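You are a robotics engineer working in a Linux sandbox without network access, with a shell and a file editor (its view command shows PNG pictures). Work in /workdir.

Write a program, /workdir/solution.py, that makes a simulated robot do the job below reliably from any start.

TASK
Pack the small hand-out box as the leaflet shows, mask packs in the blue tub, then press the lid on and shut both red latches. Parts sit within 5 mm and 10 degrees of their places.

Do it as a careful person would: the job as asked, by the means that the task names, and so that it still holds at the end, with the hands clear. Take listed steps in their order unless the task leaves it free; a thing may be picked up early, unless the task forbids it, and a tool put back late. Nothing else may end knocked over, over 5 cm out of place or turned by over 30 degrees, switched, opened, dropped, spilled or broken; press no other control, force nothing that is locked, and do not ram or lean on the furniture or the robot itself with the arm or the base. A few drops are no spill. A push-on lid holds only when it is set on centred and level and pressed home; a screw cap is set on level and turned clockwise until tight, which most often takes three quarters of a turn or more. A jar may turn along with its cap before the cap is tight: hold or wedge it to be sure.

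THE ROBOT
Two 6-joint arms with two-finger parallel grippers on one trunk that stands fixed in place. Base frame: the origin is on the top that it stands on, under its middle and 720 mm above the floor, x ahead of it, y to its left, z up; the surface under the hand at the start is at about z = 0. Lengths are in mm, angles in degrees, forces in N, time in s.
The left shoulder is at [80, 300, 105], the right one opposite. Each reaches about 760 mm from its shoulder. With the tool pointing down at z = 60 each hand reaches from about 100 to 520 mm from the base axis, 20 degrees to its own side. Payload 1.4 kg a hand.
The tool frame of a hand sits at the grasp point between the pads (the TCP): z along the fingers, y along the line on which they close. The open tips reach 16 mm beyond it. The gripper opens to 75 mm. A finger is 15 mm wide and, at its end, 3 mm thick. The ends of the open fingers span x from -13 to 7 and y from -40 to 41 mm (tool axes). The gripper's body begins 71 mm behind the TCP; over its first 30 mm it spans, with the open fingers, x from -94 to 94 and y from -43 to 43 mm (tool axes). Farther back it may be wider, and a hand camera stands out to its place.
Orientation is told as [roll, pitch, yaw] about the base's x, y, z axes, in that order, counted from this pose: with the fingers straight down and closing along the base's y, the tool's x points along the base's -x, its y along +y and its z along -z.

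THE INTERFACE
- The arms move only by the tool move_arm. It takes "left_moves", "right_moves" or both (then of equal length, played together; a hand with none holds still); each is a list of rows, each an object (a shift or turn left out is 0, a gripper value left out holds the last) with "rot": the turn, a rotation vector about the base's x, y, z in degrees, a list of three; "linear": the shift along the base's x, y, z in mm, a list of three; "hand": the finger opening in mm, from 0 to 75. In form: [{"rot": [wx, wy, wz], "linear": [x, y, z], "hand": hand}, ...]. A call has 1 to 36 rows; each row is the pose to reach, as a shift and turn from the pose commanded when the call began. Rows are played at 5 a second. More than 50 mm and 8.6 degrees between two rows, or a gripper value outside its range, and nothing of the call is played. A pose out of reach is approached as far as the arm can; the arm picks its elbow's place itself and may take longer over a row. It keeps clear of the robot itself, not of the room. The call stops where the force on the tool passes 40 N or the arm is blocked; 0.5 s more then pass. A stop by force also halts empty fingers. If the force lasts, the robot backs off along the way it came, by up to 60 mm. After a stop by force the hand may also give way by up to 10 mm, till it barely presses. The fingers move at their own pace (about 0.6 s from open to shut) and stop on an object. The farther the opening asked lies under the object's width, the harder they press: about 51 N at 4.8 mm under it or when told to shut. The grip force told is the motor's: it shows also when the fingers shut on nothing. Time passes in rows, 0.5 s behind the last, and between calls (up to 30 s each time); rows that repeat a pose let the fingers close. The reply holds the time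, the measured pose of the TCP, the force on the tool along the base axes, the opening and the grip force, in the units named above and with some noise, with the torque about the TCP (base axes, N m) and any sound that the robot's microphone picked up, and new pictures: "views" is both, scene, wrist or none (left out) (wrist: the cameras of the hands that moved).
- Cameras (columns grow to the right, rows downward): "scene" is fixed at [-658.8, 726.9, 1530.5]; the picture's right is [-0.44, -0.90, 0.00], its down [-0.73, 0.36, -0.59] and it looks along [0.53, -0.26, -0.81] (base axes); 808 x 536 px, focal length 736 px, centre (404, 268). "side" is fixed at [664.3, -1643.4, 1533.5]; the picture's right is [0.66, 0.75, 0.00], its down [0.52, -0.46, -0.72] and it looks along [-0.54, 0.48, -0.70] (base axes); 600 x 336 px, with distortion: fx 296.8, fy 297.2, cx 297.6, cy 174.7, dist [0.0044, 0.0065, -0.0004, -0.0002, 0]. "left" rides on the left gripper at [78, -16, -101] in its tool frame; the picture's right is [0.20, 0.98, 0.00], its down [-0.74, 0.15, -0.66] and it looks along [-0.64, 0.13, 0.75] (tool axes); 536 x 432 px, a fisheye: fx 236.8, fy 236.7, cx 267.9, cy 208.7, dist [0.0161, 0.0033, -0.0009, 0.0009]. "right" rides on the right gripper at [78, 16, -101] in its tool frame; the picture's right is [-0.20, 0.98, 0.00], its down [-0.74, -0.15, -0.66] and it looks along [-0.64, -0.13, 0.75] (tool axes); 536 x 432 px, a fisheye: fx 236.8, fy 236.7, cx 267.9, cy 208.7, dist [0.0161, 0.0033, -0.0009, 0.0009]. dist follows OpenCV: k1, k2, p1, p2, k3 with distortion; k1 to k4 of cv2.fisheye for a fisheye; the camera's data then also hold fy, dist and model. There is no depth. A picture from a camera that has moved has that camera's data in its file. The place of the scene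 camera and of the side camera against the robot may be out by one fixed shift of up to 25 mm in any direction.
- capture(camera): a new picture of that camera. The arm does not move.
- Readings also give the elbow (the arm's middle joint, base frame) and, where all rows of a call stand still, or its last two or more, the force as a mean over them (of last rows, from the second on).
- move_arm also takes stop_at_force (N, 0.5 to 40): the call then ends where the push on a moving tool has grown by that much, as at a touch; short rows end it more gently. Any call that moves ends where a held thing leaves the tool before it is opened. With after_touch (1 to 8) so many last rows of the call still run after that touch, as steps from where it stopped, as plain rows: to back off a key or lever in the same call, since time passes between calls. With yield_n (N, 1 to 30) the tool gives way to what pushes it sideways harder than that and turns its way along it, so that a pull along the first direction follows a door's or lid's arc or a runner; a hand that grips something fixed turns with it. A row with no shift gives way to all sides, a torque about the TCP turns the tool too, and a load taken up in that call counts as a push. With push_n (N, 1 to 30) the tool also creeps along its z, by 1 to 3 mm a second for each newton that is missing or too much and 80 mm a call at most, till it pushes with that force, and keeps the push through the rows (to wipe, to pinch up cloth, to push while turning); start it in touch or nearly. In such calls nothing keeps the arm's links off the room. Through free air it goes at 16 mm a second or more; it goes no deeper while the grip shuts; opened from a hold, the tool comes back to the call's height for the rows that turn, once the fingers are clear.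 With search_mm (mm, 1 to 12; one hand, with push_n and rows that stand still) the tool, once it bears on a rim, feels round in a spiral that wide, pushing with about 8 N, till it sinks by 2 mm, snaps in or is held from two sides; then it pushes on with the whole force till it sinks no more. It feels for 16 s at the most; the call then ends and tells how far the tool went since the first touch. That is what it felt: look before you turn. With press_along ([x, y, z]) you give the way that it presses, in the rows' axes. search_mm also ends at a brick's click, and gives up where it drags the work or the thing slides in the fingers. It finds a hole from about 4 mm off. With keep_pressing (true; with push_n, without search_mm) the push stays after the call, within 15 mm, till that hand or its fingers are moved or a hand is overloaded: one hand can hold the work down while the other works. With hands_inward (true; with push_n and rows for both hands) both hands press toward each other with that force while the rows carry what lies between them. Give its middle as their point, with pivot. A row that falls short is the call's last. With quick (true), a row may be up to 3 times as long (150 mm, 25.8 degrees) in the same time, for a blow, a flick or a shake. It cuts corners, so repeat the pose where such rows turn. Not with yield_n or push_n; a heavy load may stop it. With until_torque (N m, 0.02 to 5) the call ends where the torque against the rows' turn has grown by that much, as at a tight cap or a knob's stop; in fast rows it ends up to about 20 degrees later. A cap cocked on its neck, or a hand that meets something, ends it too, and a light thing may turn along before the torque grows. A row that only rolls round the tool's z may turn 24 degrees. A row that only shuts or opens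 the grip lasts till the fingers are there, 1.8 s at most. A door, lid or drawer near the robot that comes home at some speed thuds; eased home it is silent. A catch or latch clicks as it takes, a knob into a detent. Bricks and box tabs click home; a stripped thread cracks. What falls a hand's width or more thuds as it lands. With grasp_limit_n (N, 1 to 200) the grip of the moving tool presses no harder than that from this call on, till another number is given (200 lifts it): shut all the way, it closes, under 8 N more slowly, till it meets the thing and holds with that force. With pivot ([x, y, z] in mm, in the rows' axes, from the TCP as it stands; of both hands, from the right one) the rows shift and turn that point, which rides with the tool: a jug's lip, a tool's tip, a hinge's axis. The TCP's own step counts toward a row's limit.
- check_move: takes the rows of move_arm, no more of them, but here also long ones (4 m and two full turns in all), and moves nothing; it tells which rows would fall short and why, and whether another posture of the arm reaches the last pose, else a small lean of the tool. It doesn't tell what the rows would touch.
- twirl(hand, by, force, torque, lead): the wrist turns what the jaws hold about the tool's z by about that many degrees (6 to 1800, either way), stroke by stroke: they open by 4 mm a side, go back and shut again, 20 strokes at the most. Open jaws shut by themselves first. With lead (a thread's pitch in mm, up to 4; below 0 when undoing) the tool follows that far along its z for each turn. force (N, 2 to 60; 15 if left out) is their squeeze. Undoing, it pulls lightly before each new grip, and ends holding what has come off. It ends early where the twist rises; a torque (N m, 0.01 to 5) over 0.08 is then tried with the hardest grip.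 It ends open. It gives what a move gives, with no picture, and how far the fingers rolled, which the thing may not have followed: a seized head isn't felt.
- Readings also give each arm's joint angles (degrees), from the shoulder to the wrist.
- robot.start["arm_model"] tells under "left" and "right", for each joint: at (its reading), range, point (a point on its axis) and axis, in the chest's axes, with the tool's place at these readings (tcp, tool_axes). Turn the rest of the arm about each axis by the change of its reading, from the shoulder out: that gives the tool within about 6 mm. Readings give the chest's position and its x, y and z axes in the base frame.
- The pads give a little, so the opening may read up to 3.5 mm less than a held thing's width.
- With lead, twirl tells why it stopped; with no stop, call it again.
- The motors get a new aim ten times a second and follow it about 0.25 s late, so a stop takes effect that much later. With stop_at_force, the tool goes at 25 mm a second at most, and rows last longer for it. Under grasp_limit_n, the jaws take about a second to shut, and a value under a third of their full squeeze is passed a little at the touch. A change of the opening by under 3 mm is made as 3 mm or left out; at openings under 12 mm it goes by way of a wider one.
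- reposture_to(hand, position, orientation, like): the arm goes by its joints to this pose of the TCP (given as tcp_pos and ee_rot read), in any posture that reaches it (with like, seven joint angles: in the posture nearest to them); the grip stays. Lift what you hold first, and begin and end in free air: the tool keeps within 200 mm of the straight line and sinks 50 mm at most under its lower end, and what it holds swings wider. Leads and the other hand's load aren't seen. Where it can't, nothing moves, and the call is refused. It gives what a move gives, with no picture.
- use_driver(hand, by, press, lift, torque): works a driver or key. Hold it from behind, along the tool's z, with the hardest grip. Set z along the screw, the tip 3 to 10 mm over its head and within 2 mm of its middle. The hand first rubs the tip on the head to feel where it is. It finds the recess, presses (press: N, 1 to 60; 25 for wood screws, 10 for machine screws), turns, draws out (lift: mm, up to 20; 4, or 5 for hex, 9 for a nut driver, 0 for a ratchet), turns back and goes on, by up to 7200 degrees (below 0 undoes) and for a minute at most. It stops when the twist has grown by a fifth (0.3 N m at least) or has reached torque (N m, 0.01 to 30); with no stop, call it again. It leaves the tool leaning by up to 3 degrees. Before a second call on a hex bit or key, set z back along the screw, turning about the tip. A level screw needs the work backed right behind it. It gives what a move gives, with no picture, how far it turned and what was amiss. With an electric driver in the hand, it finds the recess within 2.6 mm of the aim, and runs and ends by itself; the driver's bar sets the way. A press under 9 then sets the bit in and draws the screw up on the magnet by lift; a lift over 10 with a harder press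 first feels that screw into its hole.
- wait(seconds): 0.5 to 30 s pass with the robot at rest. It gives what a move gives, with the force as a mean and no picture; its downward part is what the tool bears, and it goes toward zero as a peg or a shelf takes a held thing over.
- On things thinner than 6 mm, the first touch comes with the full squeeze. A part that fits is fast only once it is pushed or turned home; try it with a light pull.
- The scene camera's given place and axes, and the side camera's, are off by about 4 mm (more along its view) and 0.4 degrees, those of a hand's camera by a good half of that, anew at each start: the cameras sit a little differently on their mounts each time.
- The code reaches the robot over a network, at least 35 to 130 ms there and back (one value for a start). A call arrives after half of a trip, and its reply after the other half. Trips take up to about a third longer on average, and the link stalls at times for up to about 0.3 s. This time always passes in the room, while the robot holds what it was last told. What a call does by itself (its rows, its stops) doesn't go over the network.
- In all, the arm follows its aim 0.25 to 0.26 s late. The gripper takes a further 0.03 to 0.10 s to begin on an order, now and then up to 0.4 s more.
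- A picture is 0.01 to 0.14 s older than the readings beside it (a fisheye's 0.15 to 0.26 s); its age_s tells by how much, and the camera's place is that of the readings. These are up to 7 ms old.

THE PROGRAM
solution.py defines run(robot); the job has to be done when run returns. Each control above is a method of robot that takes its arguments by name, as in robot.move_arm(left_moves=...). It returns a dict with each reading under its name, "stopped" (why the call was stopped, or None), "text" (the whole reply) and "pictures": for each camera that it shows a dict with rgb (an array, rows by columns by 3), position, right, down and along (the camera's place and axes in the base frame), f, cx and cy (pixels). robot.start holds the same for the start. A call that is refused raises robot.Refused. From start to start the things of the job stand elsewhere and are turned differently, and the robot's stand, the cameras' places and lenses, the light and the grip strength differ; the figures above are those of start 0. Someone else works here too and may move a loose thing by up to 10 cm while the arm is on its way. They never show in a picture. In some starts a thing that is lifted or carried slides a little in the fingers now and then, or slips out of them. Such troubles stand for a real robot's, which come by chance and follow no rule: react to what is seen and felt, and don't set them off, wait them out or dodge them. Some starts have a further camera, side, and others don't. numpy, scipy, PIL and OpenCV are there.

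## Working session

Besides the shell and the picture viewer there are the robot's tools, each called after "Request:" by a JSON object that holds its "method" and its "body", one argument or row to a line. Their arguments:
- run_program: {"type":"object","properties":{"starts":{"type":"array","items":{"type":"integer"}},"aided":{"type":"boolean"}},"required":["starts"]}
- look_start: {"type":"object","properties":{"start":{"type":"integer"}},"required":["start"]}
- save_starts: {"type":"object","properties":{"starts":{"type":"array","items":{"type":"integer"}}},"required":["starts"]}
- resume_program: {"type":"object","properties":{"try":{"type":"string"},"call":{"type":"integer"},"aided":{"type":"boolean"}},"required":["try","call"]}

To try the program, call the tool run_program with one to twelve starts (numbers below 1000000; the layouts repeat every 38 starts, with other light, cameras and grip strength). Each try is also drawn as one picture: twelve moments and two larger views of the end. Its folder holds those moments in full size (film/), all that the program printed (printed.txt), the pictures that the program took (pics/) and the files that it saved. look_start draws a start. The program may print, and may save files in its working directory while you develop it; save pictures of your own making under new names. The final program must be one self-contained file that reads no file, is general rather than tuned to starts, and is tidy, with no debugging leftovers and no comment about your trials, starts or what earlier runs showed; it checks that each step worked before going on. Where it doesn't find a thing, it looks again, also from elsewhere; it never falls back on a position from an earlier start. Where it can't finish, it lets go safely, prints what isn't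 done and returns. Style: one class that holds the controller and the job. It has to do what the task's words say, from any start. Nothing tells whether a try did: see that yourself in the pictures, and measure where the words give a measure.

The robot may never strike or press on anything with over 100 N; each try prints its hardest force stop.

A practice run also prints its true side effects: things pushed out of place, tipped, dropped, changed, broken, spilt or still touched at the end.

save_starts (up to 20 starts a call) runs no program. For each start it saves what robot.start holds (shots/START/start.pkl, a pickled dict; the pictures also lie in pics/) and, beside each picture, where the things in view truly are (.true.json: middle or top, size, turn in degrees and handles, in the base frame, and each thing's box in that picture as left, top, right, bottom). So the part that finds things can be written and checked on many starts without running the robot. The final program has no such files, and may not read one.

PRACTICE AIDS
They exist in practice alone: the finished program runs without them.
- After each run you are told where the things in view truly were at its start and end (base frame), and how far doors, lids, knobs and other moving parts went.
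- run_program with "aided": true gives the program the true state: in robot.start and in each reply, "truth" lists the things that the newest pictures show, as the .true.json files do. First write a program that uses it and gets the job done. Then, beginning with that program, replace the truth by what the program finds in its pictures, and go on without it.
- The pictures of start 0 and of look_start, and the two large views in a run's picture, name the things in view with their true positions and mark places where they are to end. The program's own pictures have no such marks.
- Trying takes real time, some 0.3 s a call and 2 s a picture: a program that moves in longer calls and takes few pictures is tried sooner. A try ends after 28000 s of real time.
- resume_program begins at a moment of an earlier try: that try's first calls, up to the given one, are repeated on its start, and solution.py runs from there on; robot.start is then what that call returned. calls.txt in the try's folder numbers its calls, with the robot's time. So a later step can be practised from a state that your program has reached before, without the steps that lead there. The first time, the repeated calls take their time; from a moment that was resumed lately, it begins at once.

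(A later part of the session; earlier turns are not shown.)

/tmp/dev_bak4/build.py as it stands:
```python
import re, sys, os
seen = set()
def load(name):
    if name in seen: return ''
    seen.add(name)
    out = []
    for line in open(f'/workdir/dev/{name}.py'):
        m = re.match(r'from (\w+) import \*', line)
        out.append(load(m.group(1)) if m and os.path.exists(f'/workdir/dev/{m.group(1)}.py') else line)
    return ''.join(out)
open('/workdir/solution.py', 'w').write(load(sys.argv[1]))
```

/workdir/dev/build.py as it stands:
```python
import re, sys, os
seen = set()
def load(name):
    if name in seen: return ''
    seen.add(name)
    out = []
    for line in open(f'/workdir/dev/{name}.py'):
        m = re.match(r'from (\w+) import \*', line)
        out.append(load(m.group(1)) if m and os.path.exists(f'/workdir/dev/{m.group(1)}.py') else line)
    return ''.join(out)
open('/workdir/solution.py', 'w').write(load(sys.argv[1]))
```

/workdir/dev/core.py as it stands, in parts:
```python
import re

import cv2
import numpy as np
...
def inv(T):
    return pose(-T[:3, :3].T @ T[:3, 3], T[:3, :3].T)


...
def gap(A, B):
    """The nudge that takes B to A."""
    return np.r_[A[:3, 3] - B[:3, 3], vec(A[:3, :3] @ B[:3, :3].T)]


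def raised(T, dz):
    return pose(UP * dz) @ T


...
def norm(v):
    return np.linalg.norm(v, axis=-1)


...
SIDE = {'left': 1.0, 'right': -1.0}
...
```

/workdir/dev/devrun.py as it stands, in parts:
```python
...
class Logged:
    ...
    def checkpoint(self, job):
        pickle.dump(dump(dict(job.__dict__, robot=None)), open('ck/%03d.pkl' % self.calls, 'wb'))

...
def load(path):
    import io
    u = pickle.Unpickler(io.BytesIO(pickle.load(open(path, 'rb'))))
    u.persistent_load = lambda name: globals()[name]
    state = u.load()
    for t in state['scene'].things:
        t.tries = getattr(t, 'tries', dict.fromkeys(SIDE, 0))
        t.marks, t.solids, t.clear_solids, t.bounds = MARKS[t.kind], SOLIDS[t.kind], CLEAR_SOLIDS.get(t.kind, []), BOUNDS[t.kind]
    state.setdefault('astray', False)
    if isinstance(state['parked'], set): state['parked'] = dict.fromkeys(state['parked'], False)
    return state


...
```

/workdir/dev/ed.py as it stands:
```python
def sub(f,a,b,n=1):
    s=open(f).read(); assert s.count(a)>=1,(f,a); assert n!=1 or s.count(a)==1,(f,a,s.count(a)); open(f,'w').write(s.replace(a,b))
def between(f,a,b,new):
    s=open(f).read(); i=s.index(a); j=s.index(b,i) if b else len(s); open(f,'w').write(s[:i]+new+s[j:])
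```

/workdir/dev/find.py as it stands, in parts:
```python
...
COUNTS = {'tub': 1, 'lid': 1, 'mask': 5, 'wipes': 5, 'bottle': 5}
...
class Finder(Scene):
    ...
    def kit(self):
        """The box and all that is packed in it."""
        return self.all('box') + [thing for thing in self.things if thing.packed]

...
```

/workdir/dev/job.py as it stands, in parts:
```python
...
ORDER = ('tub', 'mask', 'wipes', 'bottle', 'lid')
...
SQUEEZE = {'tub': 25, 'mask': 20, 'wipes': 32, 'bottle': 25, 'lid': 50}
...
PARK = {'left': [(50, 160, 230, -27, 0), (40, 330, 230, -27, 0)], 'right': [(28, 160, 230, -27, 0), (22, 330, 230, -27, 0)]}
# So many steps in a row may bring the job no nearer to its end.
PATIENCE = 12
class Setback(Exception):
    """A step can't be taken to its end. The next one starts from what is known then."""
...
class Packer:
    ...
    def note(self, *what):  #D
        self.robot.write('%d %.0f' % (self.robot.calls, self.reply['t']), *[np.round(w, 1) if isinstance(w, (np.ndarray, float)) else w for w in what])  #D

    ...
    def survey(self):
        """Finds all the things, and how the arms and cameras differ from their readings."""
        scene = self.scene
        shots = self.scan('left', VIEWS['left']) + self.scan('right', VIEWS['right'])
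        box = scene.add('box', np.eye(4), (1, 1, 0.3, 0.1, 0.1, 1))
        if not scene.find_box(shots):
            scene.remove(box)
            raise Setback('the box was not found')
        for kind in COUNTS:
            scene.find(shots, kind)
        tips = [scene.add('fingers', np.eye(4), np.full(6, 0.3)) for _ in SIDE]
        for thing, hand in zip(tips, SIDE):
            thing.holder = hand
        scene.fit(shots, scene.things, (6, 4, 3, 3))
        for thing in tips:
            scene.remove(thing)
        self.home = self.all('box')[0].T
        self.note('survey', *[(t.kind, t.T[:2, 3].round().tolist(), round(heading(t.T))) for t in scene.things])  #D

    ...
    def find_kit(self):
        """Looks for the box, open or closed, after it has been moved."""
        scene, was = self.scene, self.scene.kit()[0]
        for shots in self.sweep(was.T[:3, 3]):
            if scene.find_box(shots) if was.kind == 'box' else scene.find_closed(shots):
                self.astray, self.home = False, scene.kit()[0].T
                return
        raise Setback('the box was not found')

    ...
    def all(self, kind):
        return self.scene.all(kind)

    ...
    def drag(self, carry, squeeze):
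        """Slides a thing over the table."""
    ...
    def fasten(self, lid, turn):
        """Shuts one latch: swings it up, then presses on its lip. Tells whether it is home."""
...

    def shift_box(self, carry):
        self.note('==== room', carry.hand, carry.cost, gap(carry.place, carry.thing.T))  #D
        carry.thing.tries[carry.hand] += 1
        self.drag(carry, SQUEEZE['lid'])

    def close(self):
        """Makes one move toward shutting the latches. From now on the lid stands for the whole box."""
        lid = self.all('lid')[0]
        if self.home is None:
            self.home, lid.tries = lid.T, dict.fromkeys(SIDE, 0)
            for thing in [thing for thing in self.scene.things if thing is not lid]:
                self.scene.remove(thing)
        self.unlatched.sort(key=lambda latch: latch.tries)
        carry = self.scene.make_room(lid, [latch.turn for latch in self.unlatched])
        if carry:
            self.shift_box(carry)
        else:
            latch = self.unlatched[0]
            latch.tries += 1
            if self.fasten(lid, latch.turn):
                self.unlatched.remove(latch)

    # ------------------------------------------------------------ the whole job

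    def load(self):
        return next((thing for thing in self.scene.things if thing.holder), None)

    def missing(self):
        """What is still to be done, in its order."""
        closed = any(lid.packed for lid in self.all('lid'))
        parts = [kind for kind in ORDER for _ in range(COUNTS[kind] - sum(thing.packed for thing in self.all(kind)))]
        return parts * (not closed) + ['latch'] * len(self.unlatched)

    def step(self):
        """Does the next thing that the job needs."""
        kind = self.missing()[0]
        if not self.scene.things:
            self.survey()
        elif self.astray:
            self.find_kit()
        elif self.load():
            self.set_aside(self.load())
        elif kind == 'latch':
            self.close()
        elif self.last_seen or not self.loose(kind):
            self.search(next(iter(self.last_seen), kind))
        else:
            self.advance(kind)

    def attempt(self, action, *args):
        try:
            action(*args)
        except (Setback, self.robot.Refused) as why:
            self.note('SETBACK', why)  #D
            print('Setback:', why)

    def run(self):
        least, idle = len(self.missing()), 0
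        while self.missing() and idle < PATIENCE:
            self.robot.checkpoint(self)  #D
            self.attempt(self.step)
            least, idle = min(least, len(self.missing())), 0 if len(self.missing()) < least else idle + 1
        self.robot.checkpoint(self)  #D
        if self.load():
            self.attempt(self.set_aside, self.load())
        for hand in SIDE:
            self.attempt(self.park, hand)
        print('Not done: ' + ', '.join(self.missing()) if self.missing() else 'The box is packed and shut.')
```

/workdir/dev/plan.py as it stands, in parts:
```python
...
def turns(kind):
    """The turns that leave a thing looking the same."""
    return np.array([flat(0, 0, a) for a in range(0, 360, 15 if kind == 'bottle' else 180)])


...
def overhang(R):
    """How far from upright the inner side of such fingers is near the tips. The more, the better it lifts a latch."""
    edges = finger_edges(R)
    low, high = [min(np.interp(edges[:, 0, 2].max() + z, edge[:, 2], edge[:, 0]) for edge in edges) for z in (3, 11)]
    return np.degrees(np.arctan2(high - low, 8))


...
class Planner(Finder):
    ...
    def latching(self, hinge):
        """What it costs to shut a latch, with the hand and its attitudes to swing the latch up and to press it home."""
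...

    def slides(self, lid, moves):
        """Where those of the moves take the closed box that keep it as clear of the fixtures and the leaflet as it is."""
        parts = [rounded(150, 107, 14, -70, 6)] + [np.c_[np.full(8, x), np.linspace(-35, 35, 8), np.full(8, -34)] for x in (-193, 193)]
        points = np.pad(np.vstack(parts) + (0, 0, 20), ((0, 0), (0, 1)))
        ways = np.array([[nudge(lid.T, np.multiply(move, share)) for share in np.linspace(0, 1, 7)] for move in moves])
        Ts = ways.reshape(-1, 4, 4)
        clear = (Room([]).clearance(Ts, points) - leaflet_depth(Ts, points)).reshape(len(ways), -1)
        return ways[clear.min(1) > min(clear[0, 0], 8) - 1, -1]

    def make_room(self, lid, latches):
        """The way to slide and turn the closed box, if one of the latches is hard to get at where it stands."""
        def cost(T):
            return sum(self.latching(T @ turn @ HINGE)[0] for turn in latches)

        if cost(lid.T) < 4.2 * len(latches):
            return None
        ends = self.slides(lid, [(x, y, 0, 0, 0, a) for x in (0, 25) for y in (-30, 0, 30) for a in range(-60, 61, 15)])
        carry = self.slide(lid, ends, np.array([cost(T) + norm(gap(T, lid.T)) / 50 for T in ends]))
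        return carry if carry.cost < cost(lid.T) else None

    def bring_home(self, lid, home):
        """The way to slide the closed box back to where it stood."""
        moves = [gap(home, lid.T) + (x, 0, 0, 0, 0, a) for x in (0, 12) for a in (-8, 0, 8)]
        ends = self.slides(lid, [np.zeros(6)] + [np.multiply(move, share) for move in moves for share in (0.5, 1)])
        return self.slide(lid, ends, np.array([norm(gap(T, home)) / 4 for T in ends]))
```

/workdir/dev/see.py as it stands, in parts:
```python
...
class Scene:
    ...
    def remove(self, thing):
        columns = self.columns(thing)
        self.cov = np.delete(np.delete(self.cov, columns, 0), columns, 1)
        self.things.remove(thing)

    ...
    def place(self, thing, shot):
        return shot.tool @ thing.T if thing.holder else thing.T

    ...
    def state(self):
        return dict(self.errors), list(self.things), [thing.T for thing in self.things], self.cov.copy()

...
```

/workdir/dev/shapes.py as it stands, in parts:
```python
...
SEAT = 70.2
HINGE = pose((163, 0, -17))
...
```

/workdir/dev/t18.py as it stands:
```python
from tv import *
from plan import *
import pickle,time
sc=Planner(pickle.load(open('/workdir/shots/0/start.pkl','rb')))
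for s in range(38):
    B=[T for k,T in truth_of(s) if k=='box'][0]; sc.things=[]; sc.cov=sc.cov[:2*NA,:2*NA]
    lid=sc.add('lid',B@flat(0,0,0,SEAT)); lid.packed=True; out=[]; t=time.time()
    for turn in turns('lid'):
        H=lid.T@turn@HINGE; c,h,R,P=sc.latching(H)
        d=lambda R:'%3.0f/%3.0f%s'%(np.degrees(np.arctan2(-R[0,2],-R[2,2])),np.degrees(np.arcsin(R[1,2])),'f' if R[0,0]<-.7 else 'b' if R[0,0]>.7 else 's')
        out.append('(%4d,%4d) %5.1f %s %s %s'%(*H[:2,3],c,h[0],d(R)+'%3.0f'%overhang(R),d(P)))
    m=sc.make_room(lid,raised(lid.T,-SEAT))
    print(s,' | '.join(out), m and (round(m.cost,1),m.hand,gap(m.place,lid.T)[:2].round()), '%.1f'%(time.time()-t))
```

```bash
cd /workdir/dev; python3 - <<'E'
from ed import *
j='job.py'
between(j,"    def shift_box(self","    # ------------------------------------------------------------ the whole job",'''    def shift_box(self, carry):
        """Slides the closed box by the bar on its lid."""
        if carry.cost == np.inf:
            raise Setback('the bar on the lid is out of reach')
        lid = carry.thing
        self.note('==== room', carry.hand, carry.cost, gap(carry.place, lid.T))  #D
        lid.tries[carry.hand] += 1
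        try:
            self.drag(carry, SQUEEZE['lid'])
        finally:
            lid.T = lid.T @ inv(carry.turn)

    def close(self):
        """Makes one move toward shutting the latches. From now on the lid stands for the whole box."""
        lid = self.all('lid')[0]
        if self.home is None:
            self.home, lid.tries = lid.T, dict.fromkeys(SIDE, 0)
            for thing in [thing for thing in self.scene.things if thing is not lid]:
                self.scene.remove(thing)
        carry = self.scene.make_room(lid, self.unlatched)
        if carry:
            self.shift_box(carry)
            return
        self.unlatched.reverse()
        if self.fasten(lid, self.unlatched[0]):
            self.unlatched.pop(0)

    def displaced(self):
        """Whether the closed box stands well off its place."""
        off = np.zeros(6) if self.home is None else gap(self.all('lid')[0].T, self.home)
        return bool(norm(off[:2]) > 32 or abs(off[5]) > 20)

''')
sub(j,"        self.home = self.all('box')[0].T\n","")
sub(j,"self.astray, self.home = False, scene.kit()[0].T","self.astray = False")
sub(j,"""        closed = any(lid.packed for lid in self.all('lid'))
        parts = [kind for kind in ORDER for _ in range(COUNTS[kind] - sum(thing.packed for thing in self.all(kind)))]
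        return parts * (not closed) + ['latch'] * len(self.unlatched)
""","""        parts = [kind for kind in ORDER for _ in range(COUNTS[kind] - sum(thing.packed for thing in self.all(kind)))]
        return parts * ('lid' in parts) + ['latch'] * len(self.unlatched) + ['box back in its place'] * self.displaced()
""")
sub(j,"""            self.close()
        elif""","""            self.close()
        elif kind not in ORDER:
            self.shift_box(self.scene.bring_home(self.all('lid')[0], self.home))
        elif""")
sub(j,"""        least, idle = len(self.missing()), 0
        while self.missing() and idle < PATIENCE:
            self.robot.checkpoint(self)  #D
            self.attempt(self.step)
            least, idle = min(least, len(self.missing())), 0 if len(self.missing()) < least else idle + 1
""","""        steps = Counter()
        while self.missing() and steps[len(self.missing())] < PATIENCE:
            self.robot.checkpoint(self)  #D
            steps[len(self.missing())] += 1
            self.attempt(self.step)
""")
sub(j,"# So many steps in a row may bring the job no nearer to its end.","# So many steps may be spent on each part of the job.")
sub('core.py',"import re\n","import re\nfrom collections import Counter\n")
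sub('devrun.py',"    return state\n","    if len(state['scene'].things) > 1: state['home'] = None\n    return state\n")
sub('t18.py',"m=sc.make_room(lid,raised(lid.T,-SEAT))","""m=sc.make_room(lid,list(turns('lid')))
    if m:
        home=lid.T; lid.T=m.place; out.append('\\n    -> '+' '.join('%.1f %s %.0f'%(c,h[0],overhang(R)) for c,h,R,P in [sc.latching(lid.T@t_@HINGE) for t_ in turns('lid')])); b=sc.bring_home(lid,home); out.append('back %.1f %s'%(b.cost,gap(b.place,home).round()[[0,1,5]]))""")
sub('t18.py',"gap(m.place,lid.T)[:2].round()","gap(m.place,home)[[0,1,5]].round()")
E
python3 t18.py | awk '{ if ($0 !~ /^[0-9].* [12]\.[0-9] [lr].* [12]\.[0-9] [lr]/) print }' | sed 's/np.float64//; s/array//'
```

```text
1 ( 453,  45)  11.2 r  30/ 45f 30   8/ 30f | ( 142, 146)   3.4 r  42/-30f 37   8/-15f | 
    -> 1.8 r 40 1.9 l 40 | back 1.2 [0. 0. 0.] ((6.1), 'left', ([  0.,   0., -60.])) 3.4
5 ( 403, -34)   7.5 l  30/-45f 30  -0/-15f | (  82, -97)   4.2 l  30/ 15f 30   8/  0f | 
    -> 1.9 l 40 2.1 r 37 | back 1.2 [ 0.  0. -0.] ((6.5), 'right', ([25.,  0., 60.])) 2.5
9 (  75,   6)   inf l  18/-45f 12  -0/  0s | ( 400,  -4)   9.3 r  24/ 45f 24  -0/ 15f | 
    -> 2.8 l 33 2.2 r 40 | back 9.4 [ 12. -15. -26.] ((7.7), 'left', ([ 25., -30., -60.])) 2.8
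14 ( 352, 139)   3.2 l  42/ 30f 37   8/  0f | ( 352, 465)   3.3 l  42/-30f 37   8/  0f None 0.1
18 ( 117,-100)   2.8 l  42/  0s 37   8/  0f | ( 442,-111)   inf l  18/-45f 12 -16/-30f | 
    -> 2.3 r 37 2.8 l 40 | back 1.2 [ 0.  0. -0.] ((7.6), 'right', ([25.,  0., 60.])) 3.3
22 ( 409, -14)  10.0 l  24/-45f 24  -0/-15f | (  84, -37)   inf l  18/-45f 12   8/  0s | 
    -> 2.1 l 40 2.6 r 33 | back 3.2 [0. 0. 8.] ((7.4), 'right', ([25., 30., 60.])) 2.9
24 ( 437,  28)  14.6 r  18/ 45f 18   8/ 30f | ( 116,  79)   4.3 r  36/  0f 36   8/  0f | 
    -> 2.0 r 40 2.1 l 37 | back 1.2 [0. 0. 0.] ((6.5), 'left', ([  0.,   0., -60.])) 3.4
25 (  92,-102)   2.7 l  36/  0f 36   8/  0f | ( 417,-119)  13.2 r  18/ 45f 18  -0/ 15f | 
    -> 2.1 l 39 2.5 r 36 | back 4.7 [12.  0.  0.] ((7.6), 'right', ([  0., -30., -60.])) 2.8
34 (  96, -70)  13.8 l  18/  0f 13   8/  0f | ( 421, -47)  24.6 l  18/-45f 10   8/-30f | 
    -> 2.4 l 36 2.3 r 36 | back 1.5 [0. 0. 0.] ((7.4), 'left', ([  0.,   0., -60.])) 3.1
35 ( 127, 157)   3.0 r  42/-15f 37   8/-15f | ( 452, 152)   inf l  18/-45f 12  -0/  0s | 
    -> 2.1 l 37 2.8 r 40 | back 1.2 [0. 0. 0.] ((7.4), 'left', ([ 25.,   0., -60.])) 2.5
```

```bash
cd /workdir/dev; python3 - <<'E'
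from ed import *
sub('plan.py','''    def slides(self, lid, moves):
        """Where those of the moves take the closed box that keep it as clear of the fixtures and the leaflet as it is."""''','''    def slides(self, lid, moves, latches):
        """Where the closed box gets to by those of the moves that keep it as clear of the fixtures and the leaflet as it is.
        The latches reach out so far from its middle."""''')
sub('plan.py',"for x in (-193, 193)]","for x in (-latches, latches)]")
sub('plan.py',"for a in range(-60, 61, 15)])","for a in range(-60, 61, 15)], 193)")
sub('plan.py',"for share in (0.5, 1)])","for share in (0.5, 1)], 178)")
sub('plan.py',"for x in (0, 12) for a in (-8, 0, 8)]","for x in (0, 16) for a in (-10, 0, 10)]")
E
python3 t18.py | grep back | cut -c1-60; echo '{"minutes": 45, "resume": ["023_start22", 258]}' > conf.json; python3 build.py devrun
```

```text
    -> 1.8 r 40 1.9 l 40 | back 1.2 [0. 0. 0.] (np.float64(6
    -> 1.9 l 40 2.1 r 37 | back 1.2 [ 0.  0. -0.] (np.float6
    -> 2.8 l 33 2.2 r 40 | back 1.3 [0. 0. 0.] (np.float64(7
    -> 2.3 r 37 2.8 l 40 | back 1.2 [ 0.  0. -0.] (np.float6
    -> 2.1 l 40 2.6 r 33 | back 1.3 [ 0.  0. -0.] (np.float6
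    -> 2.0 r 40 2.1 l 37 | back 1.2 [0. 0. 0.] (np.float64(6
    -> 2.1 l 39 2.5 r 36 | back 4.1 [  0.   0. -10.] (np.flo
    -> 2.4 l 36 2.3 r 36 | back 1.5 [0. 0. 0.] (np.float64(7
    -> 2.1 l 37 2.8 r 40 | back 1.2 [0. 0. 0.] (np.float64(7
```

Request:
{"method": "resume_program", "body": {
  "try": "023_start22",
  "call": 258
}}

```text
start 22: the program ran to its end; ended at 901 s after 57 calls; force stops 0; side effects: none; picture: runs/025_start22/film.png
truly, at the start (base frame, mm): hand-out box middle [247.0, -26.0, 38.0], turned 4.0 degrees; mask tub middle [618.0, 46.0, 22.0], turned -68.0 degrees; face mask pack middle [285.0, 261.0, 28.0], turned -25.0 degrees; pocket wipes pack middle [261.0, -225.0, 28.0], turned -81.0 degrees; pocket gel bottle middle [536.0, -152.0, 33.0], turned 143.0 degrees; face mask pack middle [290.0, 164.0, 28.0], turned 7.0 degrees; pocket wipes pack middle [414.0, -171.0, 28.0], turned 0.0 degrees; pocket gel bottle middle [499.0, -253.0, 33.0], turned 112.0 degrees; face mask pack middle [261.0, 341.0, 28.0], turned -11.0 degrees; pocket wipes pack middle [259.0, -520.0, 28.0], turned 177.0 degrees; pocket gel bottle middle [462.0, -94.0, 33.0], turned 29.0 degrees; face mask pack middle [349.0, 402.0, 28.0], turned 10.0 degrees; pocket wipes pack middle [428.0, -324.0, 28.0], turned 173.0 degrees; pocket gel bottle middle [381.0, -556.0, 33.0], turned 125.0 degrees; face mask pack middle [285.0, 522.0, 28.0], turned 131.0 degrees; pocket wipes pack middle [299.0, -394.0, 28.0], turned -16.0 degrees
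truly, at the end (base frame, mm): hand-out box middle [247.0, -25.0, 38.0], turned 4.0 degrees; mask tub middle [168.0, -31.0, 26.0], turned -176.0 degrees; face mask pack middle [168.0, 4.0, 36.0], turned 4.0 degrees; pocket wipes pack middle [274.0, 44.0, 32.0], turned -176.0 degrees; pocket gel bottle middle [345.0, 50.0, 37.0], turned 151.0 degrees; face mask pack middle [172.0, -65.0, 36.0], turned 4.0 degrees; pocket wipes pack middle [277.0, 10.0, 32.0], turned 4.0 degrees; pocket gel bottle middle [349.0, -19.0, 37.0], turned 105.0 degrees; face mask pack middle [164.0, 37.0, 36.0], turned 4.0 degrees; pocket wipes pack middle [285.0, -92.0, 32.0], turned -176.0 degrees; pocket gel bottle middle [347.0, 15.0, 37.0], turned 10.0 degrees; face mask pack middle [169.0, -32.0, 36.0], turned 4.0 degrees; pocket wipes pack middle [279.0, -24.0, 32.0], turned -176.0 degrees; pocket gel bottle middle [355.0, -87.0, 37.0], turned 174.0 degrees; face mask pack middle [174.0, -99.0, 36.0], turned 4.0 degrees; pocket wipes pack middle [282.0, -58.0, 32.0], turned 4.0 degrees
The box is packed and shut.
```

```bash
cd /workdir; ls; ls dev; wc -l dev/*.py | tail -60; ls runs | tail -20
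```

```text
dev
pics
runs
shots
solution.py
start0
v
G.pkl
a.py
all3.sh
ba0.py
ba1.py
build.py
cam.py
conf.json
core.py
devrun.py
ed.py
err1.py
ex1.py
ex2.py
ex3.py
ex4.py
ex5.py
ex6.py
ex7.py
ex8.py
find.py
fing.py
geo.py
gfit.py
job.py
kin.py
lg.py
lids.pkl
lk.py
nt.sh
o1.txt
o2.txt
pk.py
plan.py
replay.py
run1.py
run2.py
run3.py
s3.pkl
see.py
shapes.py
t1.py
t10.py
t11.py
t12.py
t13.py
t14.py
t15.py
t16.py
t17.py
t18.py
t19.py
t2.py
t20.py
t21.py
t22.py
t23.py
t24.py
t25.py
t26.py
t27.py
t28.py
t29.py
t3.py
t30.py
t31.py
t32.py
t33.py
t34.py
t35.py
t36.py
t4.py
t5.py
t6.py
t7.py
t8.py
t9.py
tv.py
vis.py
vw.py
    59 dev/ex5.py
    29 dev/ex6.py
    57 dev/ex7.py
    32 dev/ex8.py
   253 dev/find.py
    17 dev/fing.py
    48 dev/geo.py
    60 dev/gfit.py
   706 dev/job.py
    62 dev/kin.py
    24 dev/lg.py
     9 dev/lk.py
    10 dev/pk.py
   421 dev/plan.py
    55 dev/replay.py
    14 dev/run1.py
    19 dev/run2.py
    51 dev/run3.py
   436 dev/see.py
   100 dev/shapes.py
    29 dev/t1.py
    27 dev/t10.py
    18 dev/t11.py
    27 dev/t12.py
    47 dev/t13.py
    23 dev/t14.py
    15 dev/t15.py
    24 dev/t16.py
    17 dev/t17.py
    15 dev/t18.py
    14 dev/t19.py
    21 dev/t2.py
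    24 dev/t20.py
    16 dev/t21.py
    19 dev/t22.py
    51 dev/t23.py
    22 dev/t24.py
    26 dev/t25.py
    12 dev/t26.py
    18 dev/t27.py
    17 dev/t28.py
    15 dev/t29.py
    29 dev/t3.py
     5 dev/t30.py
    22 dev/t31.py
    30 dev/t32.py
     5 dev/t33.py
    16 dev/t34.py
    20 dev/t35.py
    16 dev/t36.py
    12 dev/t4.py
    18 dev/t5.py
    11 dev/t6.py
    15 dev/t7.py
    24 dev/t8.py
    28 dev/t9.py
    46 dev/tv.py
    69 dev/vis.py
    39 dev/vw.py
  4051 total
011_start0
012_start0
013_start0
014_start0
015_start0
016_start0
017_start0
018_start0
019_start11
019_start3
020_start3
020_start9
021_start0
021_start6
022_start3
022_start9
023_start22
023_start9
024_start22
025_start22
```

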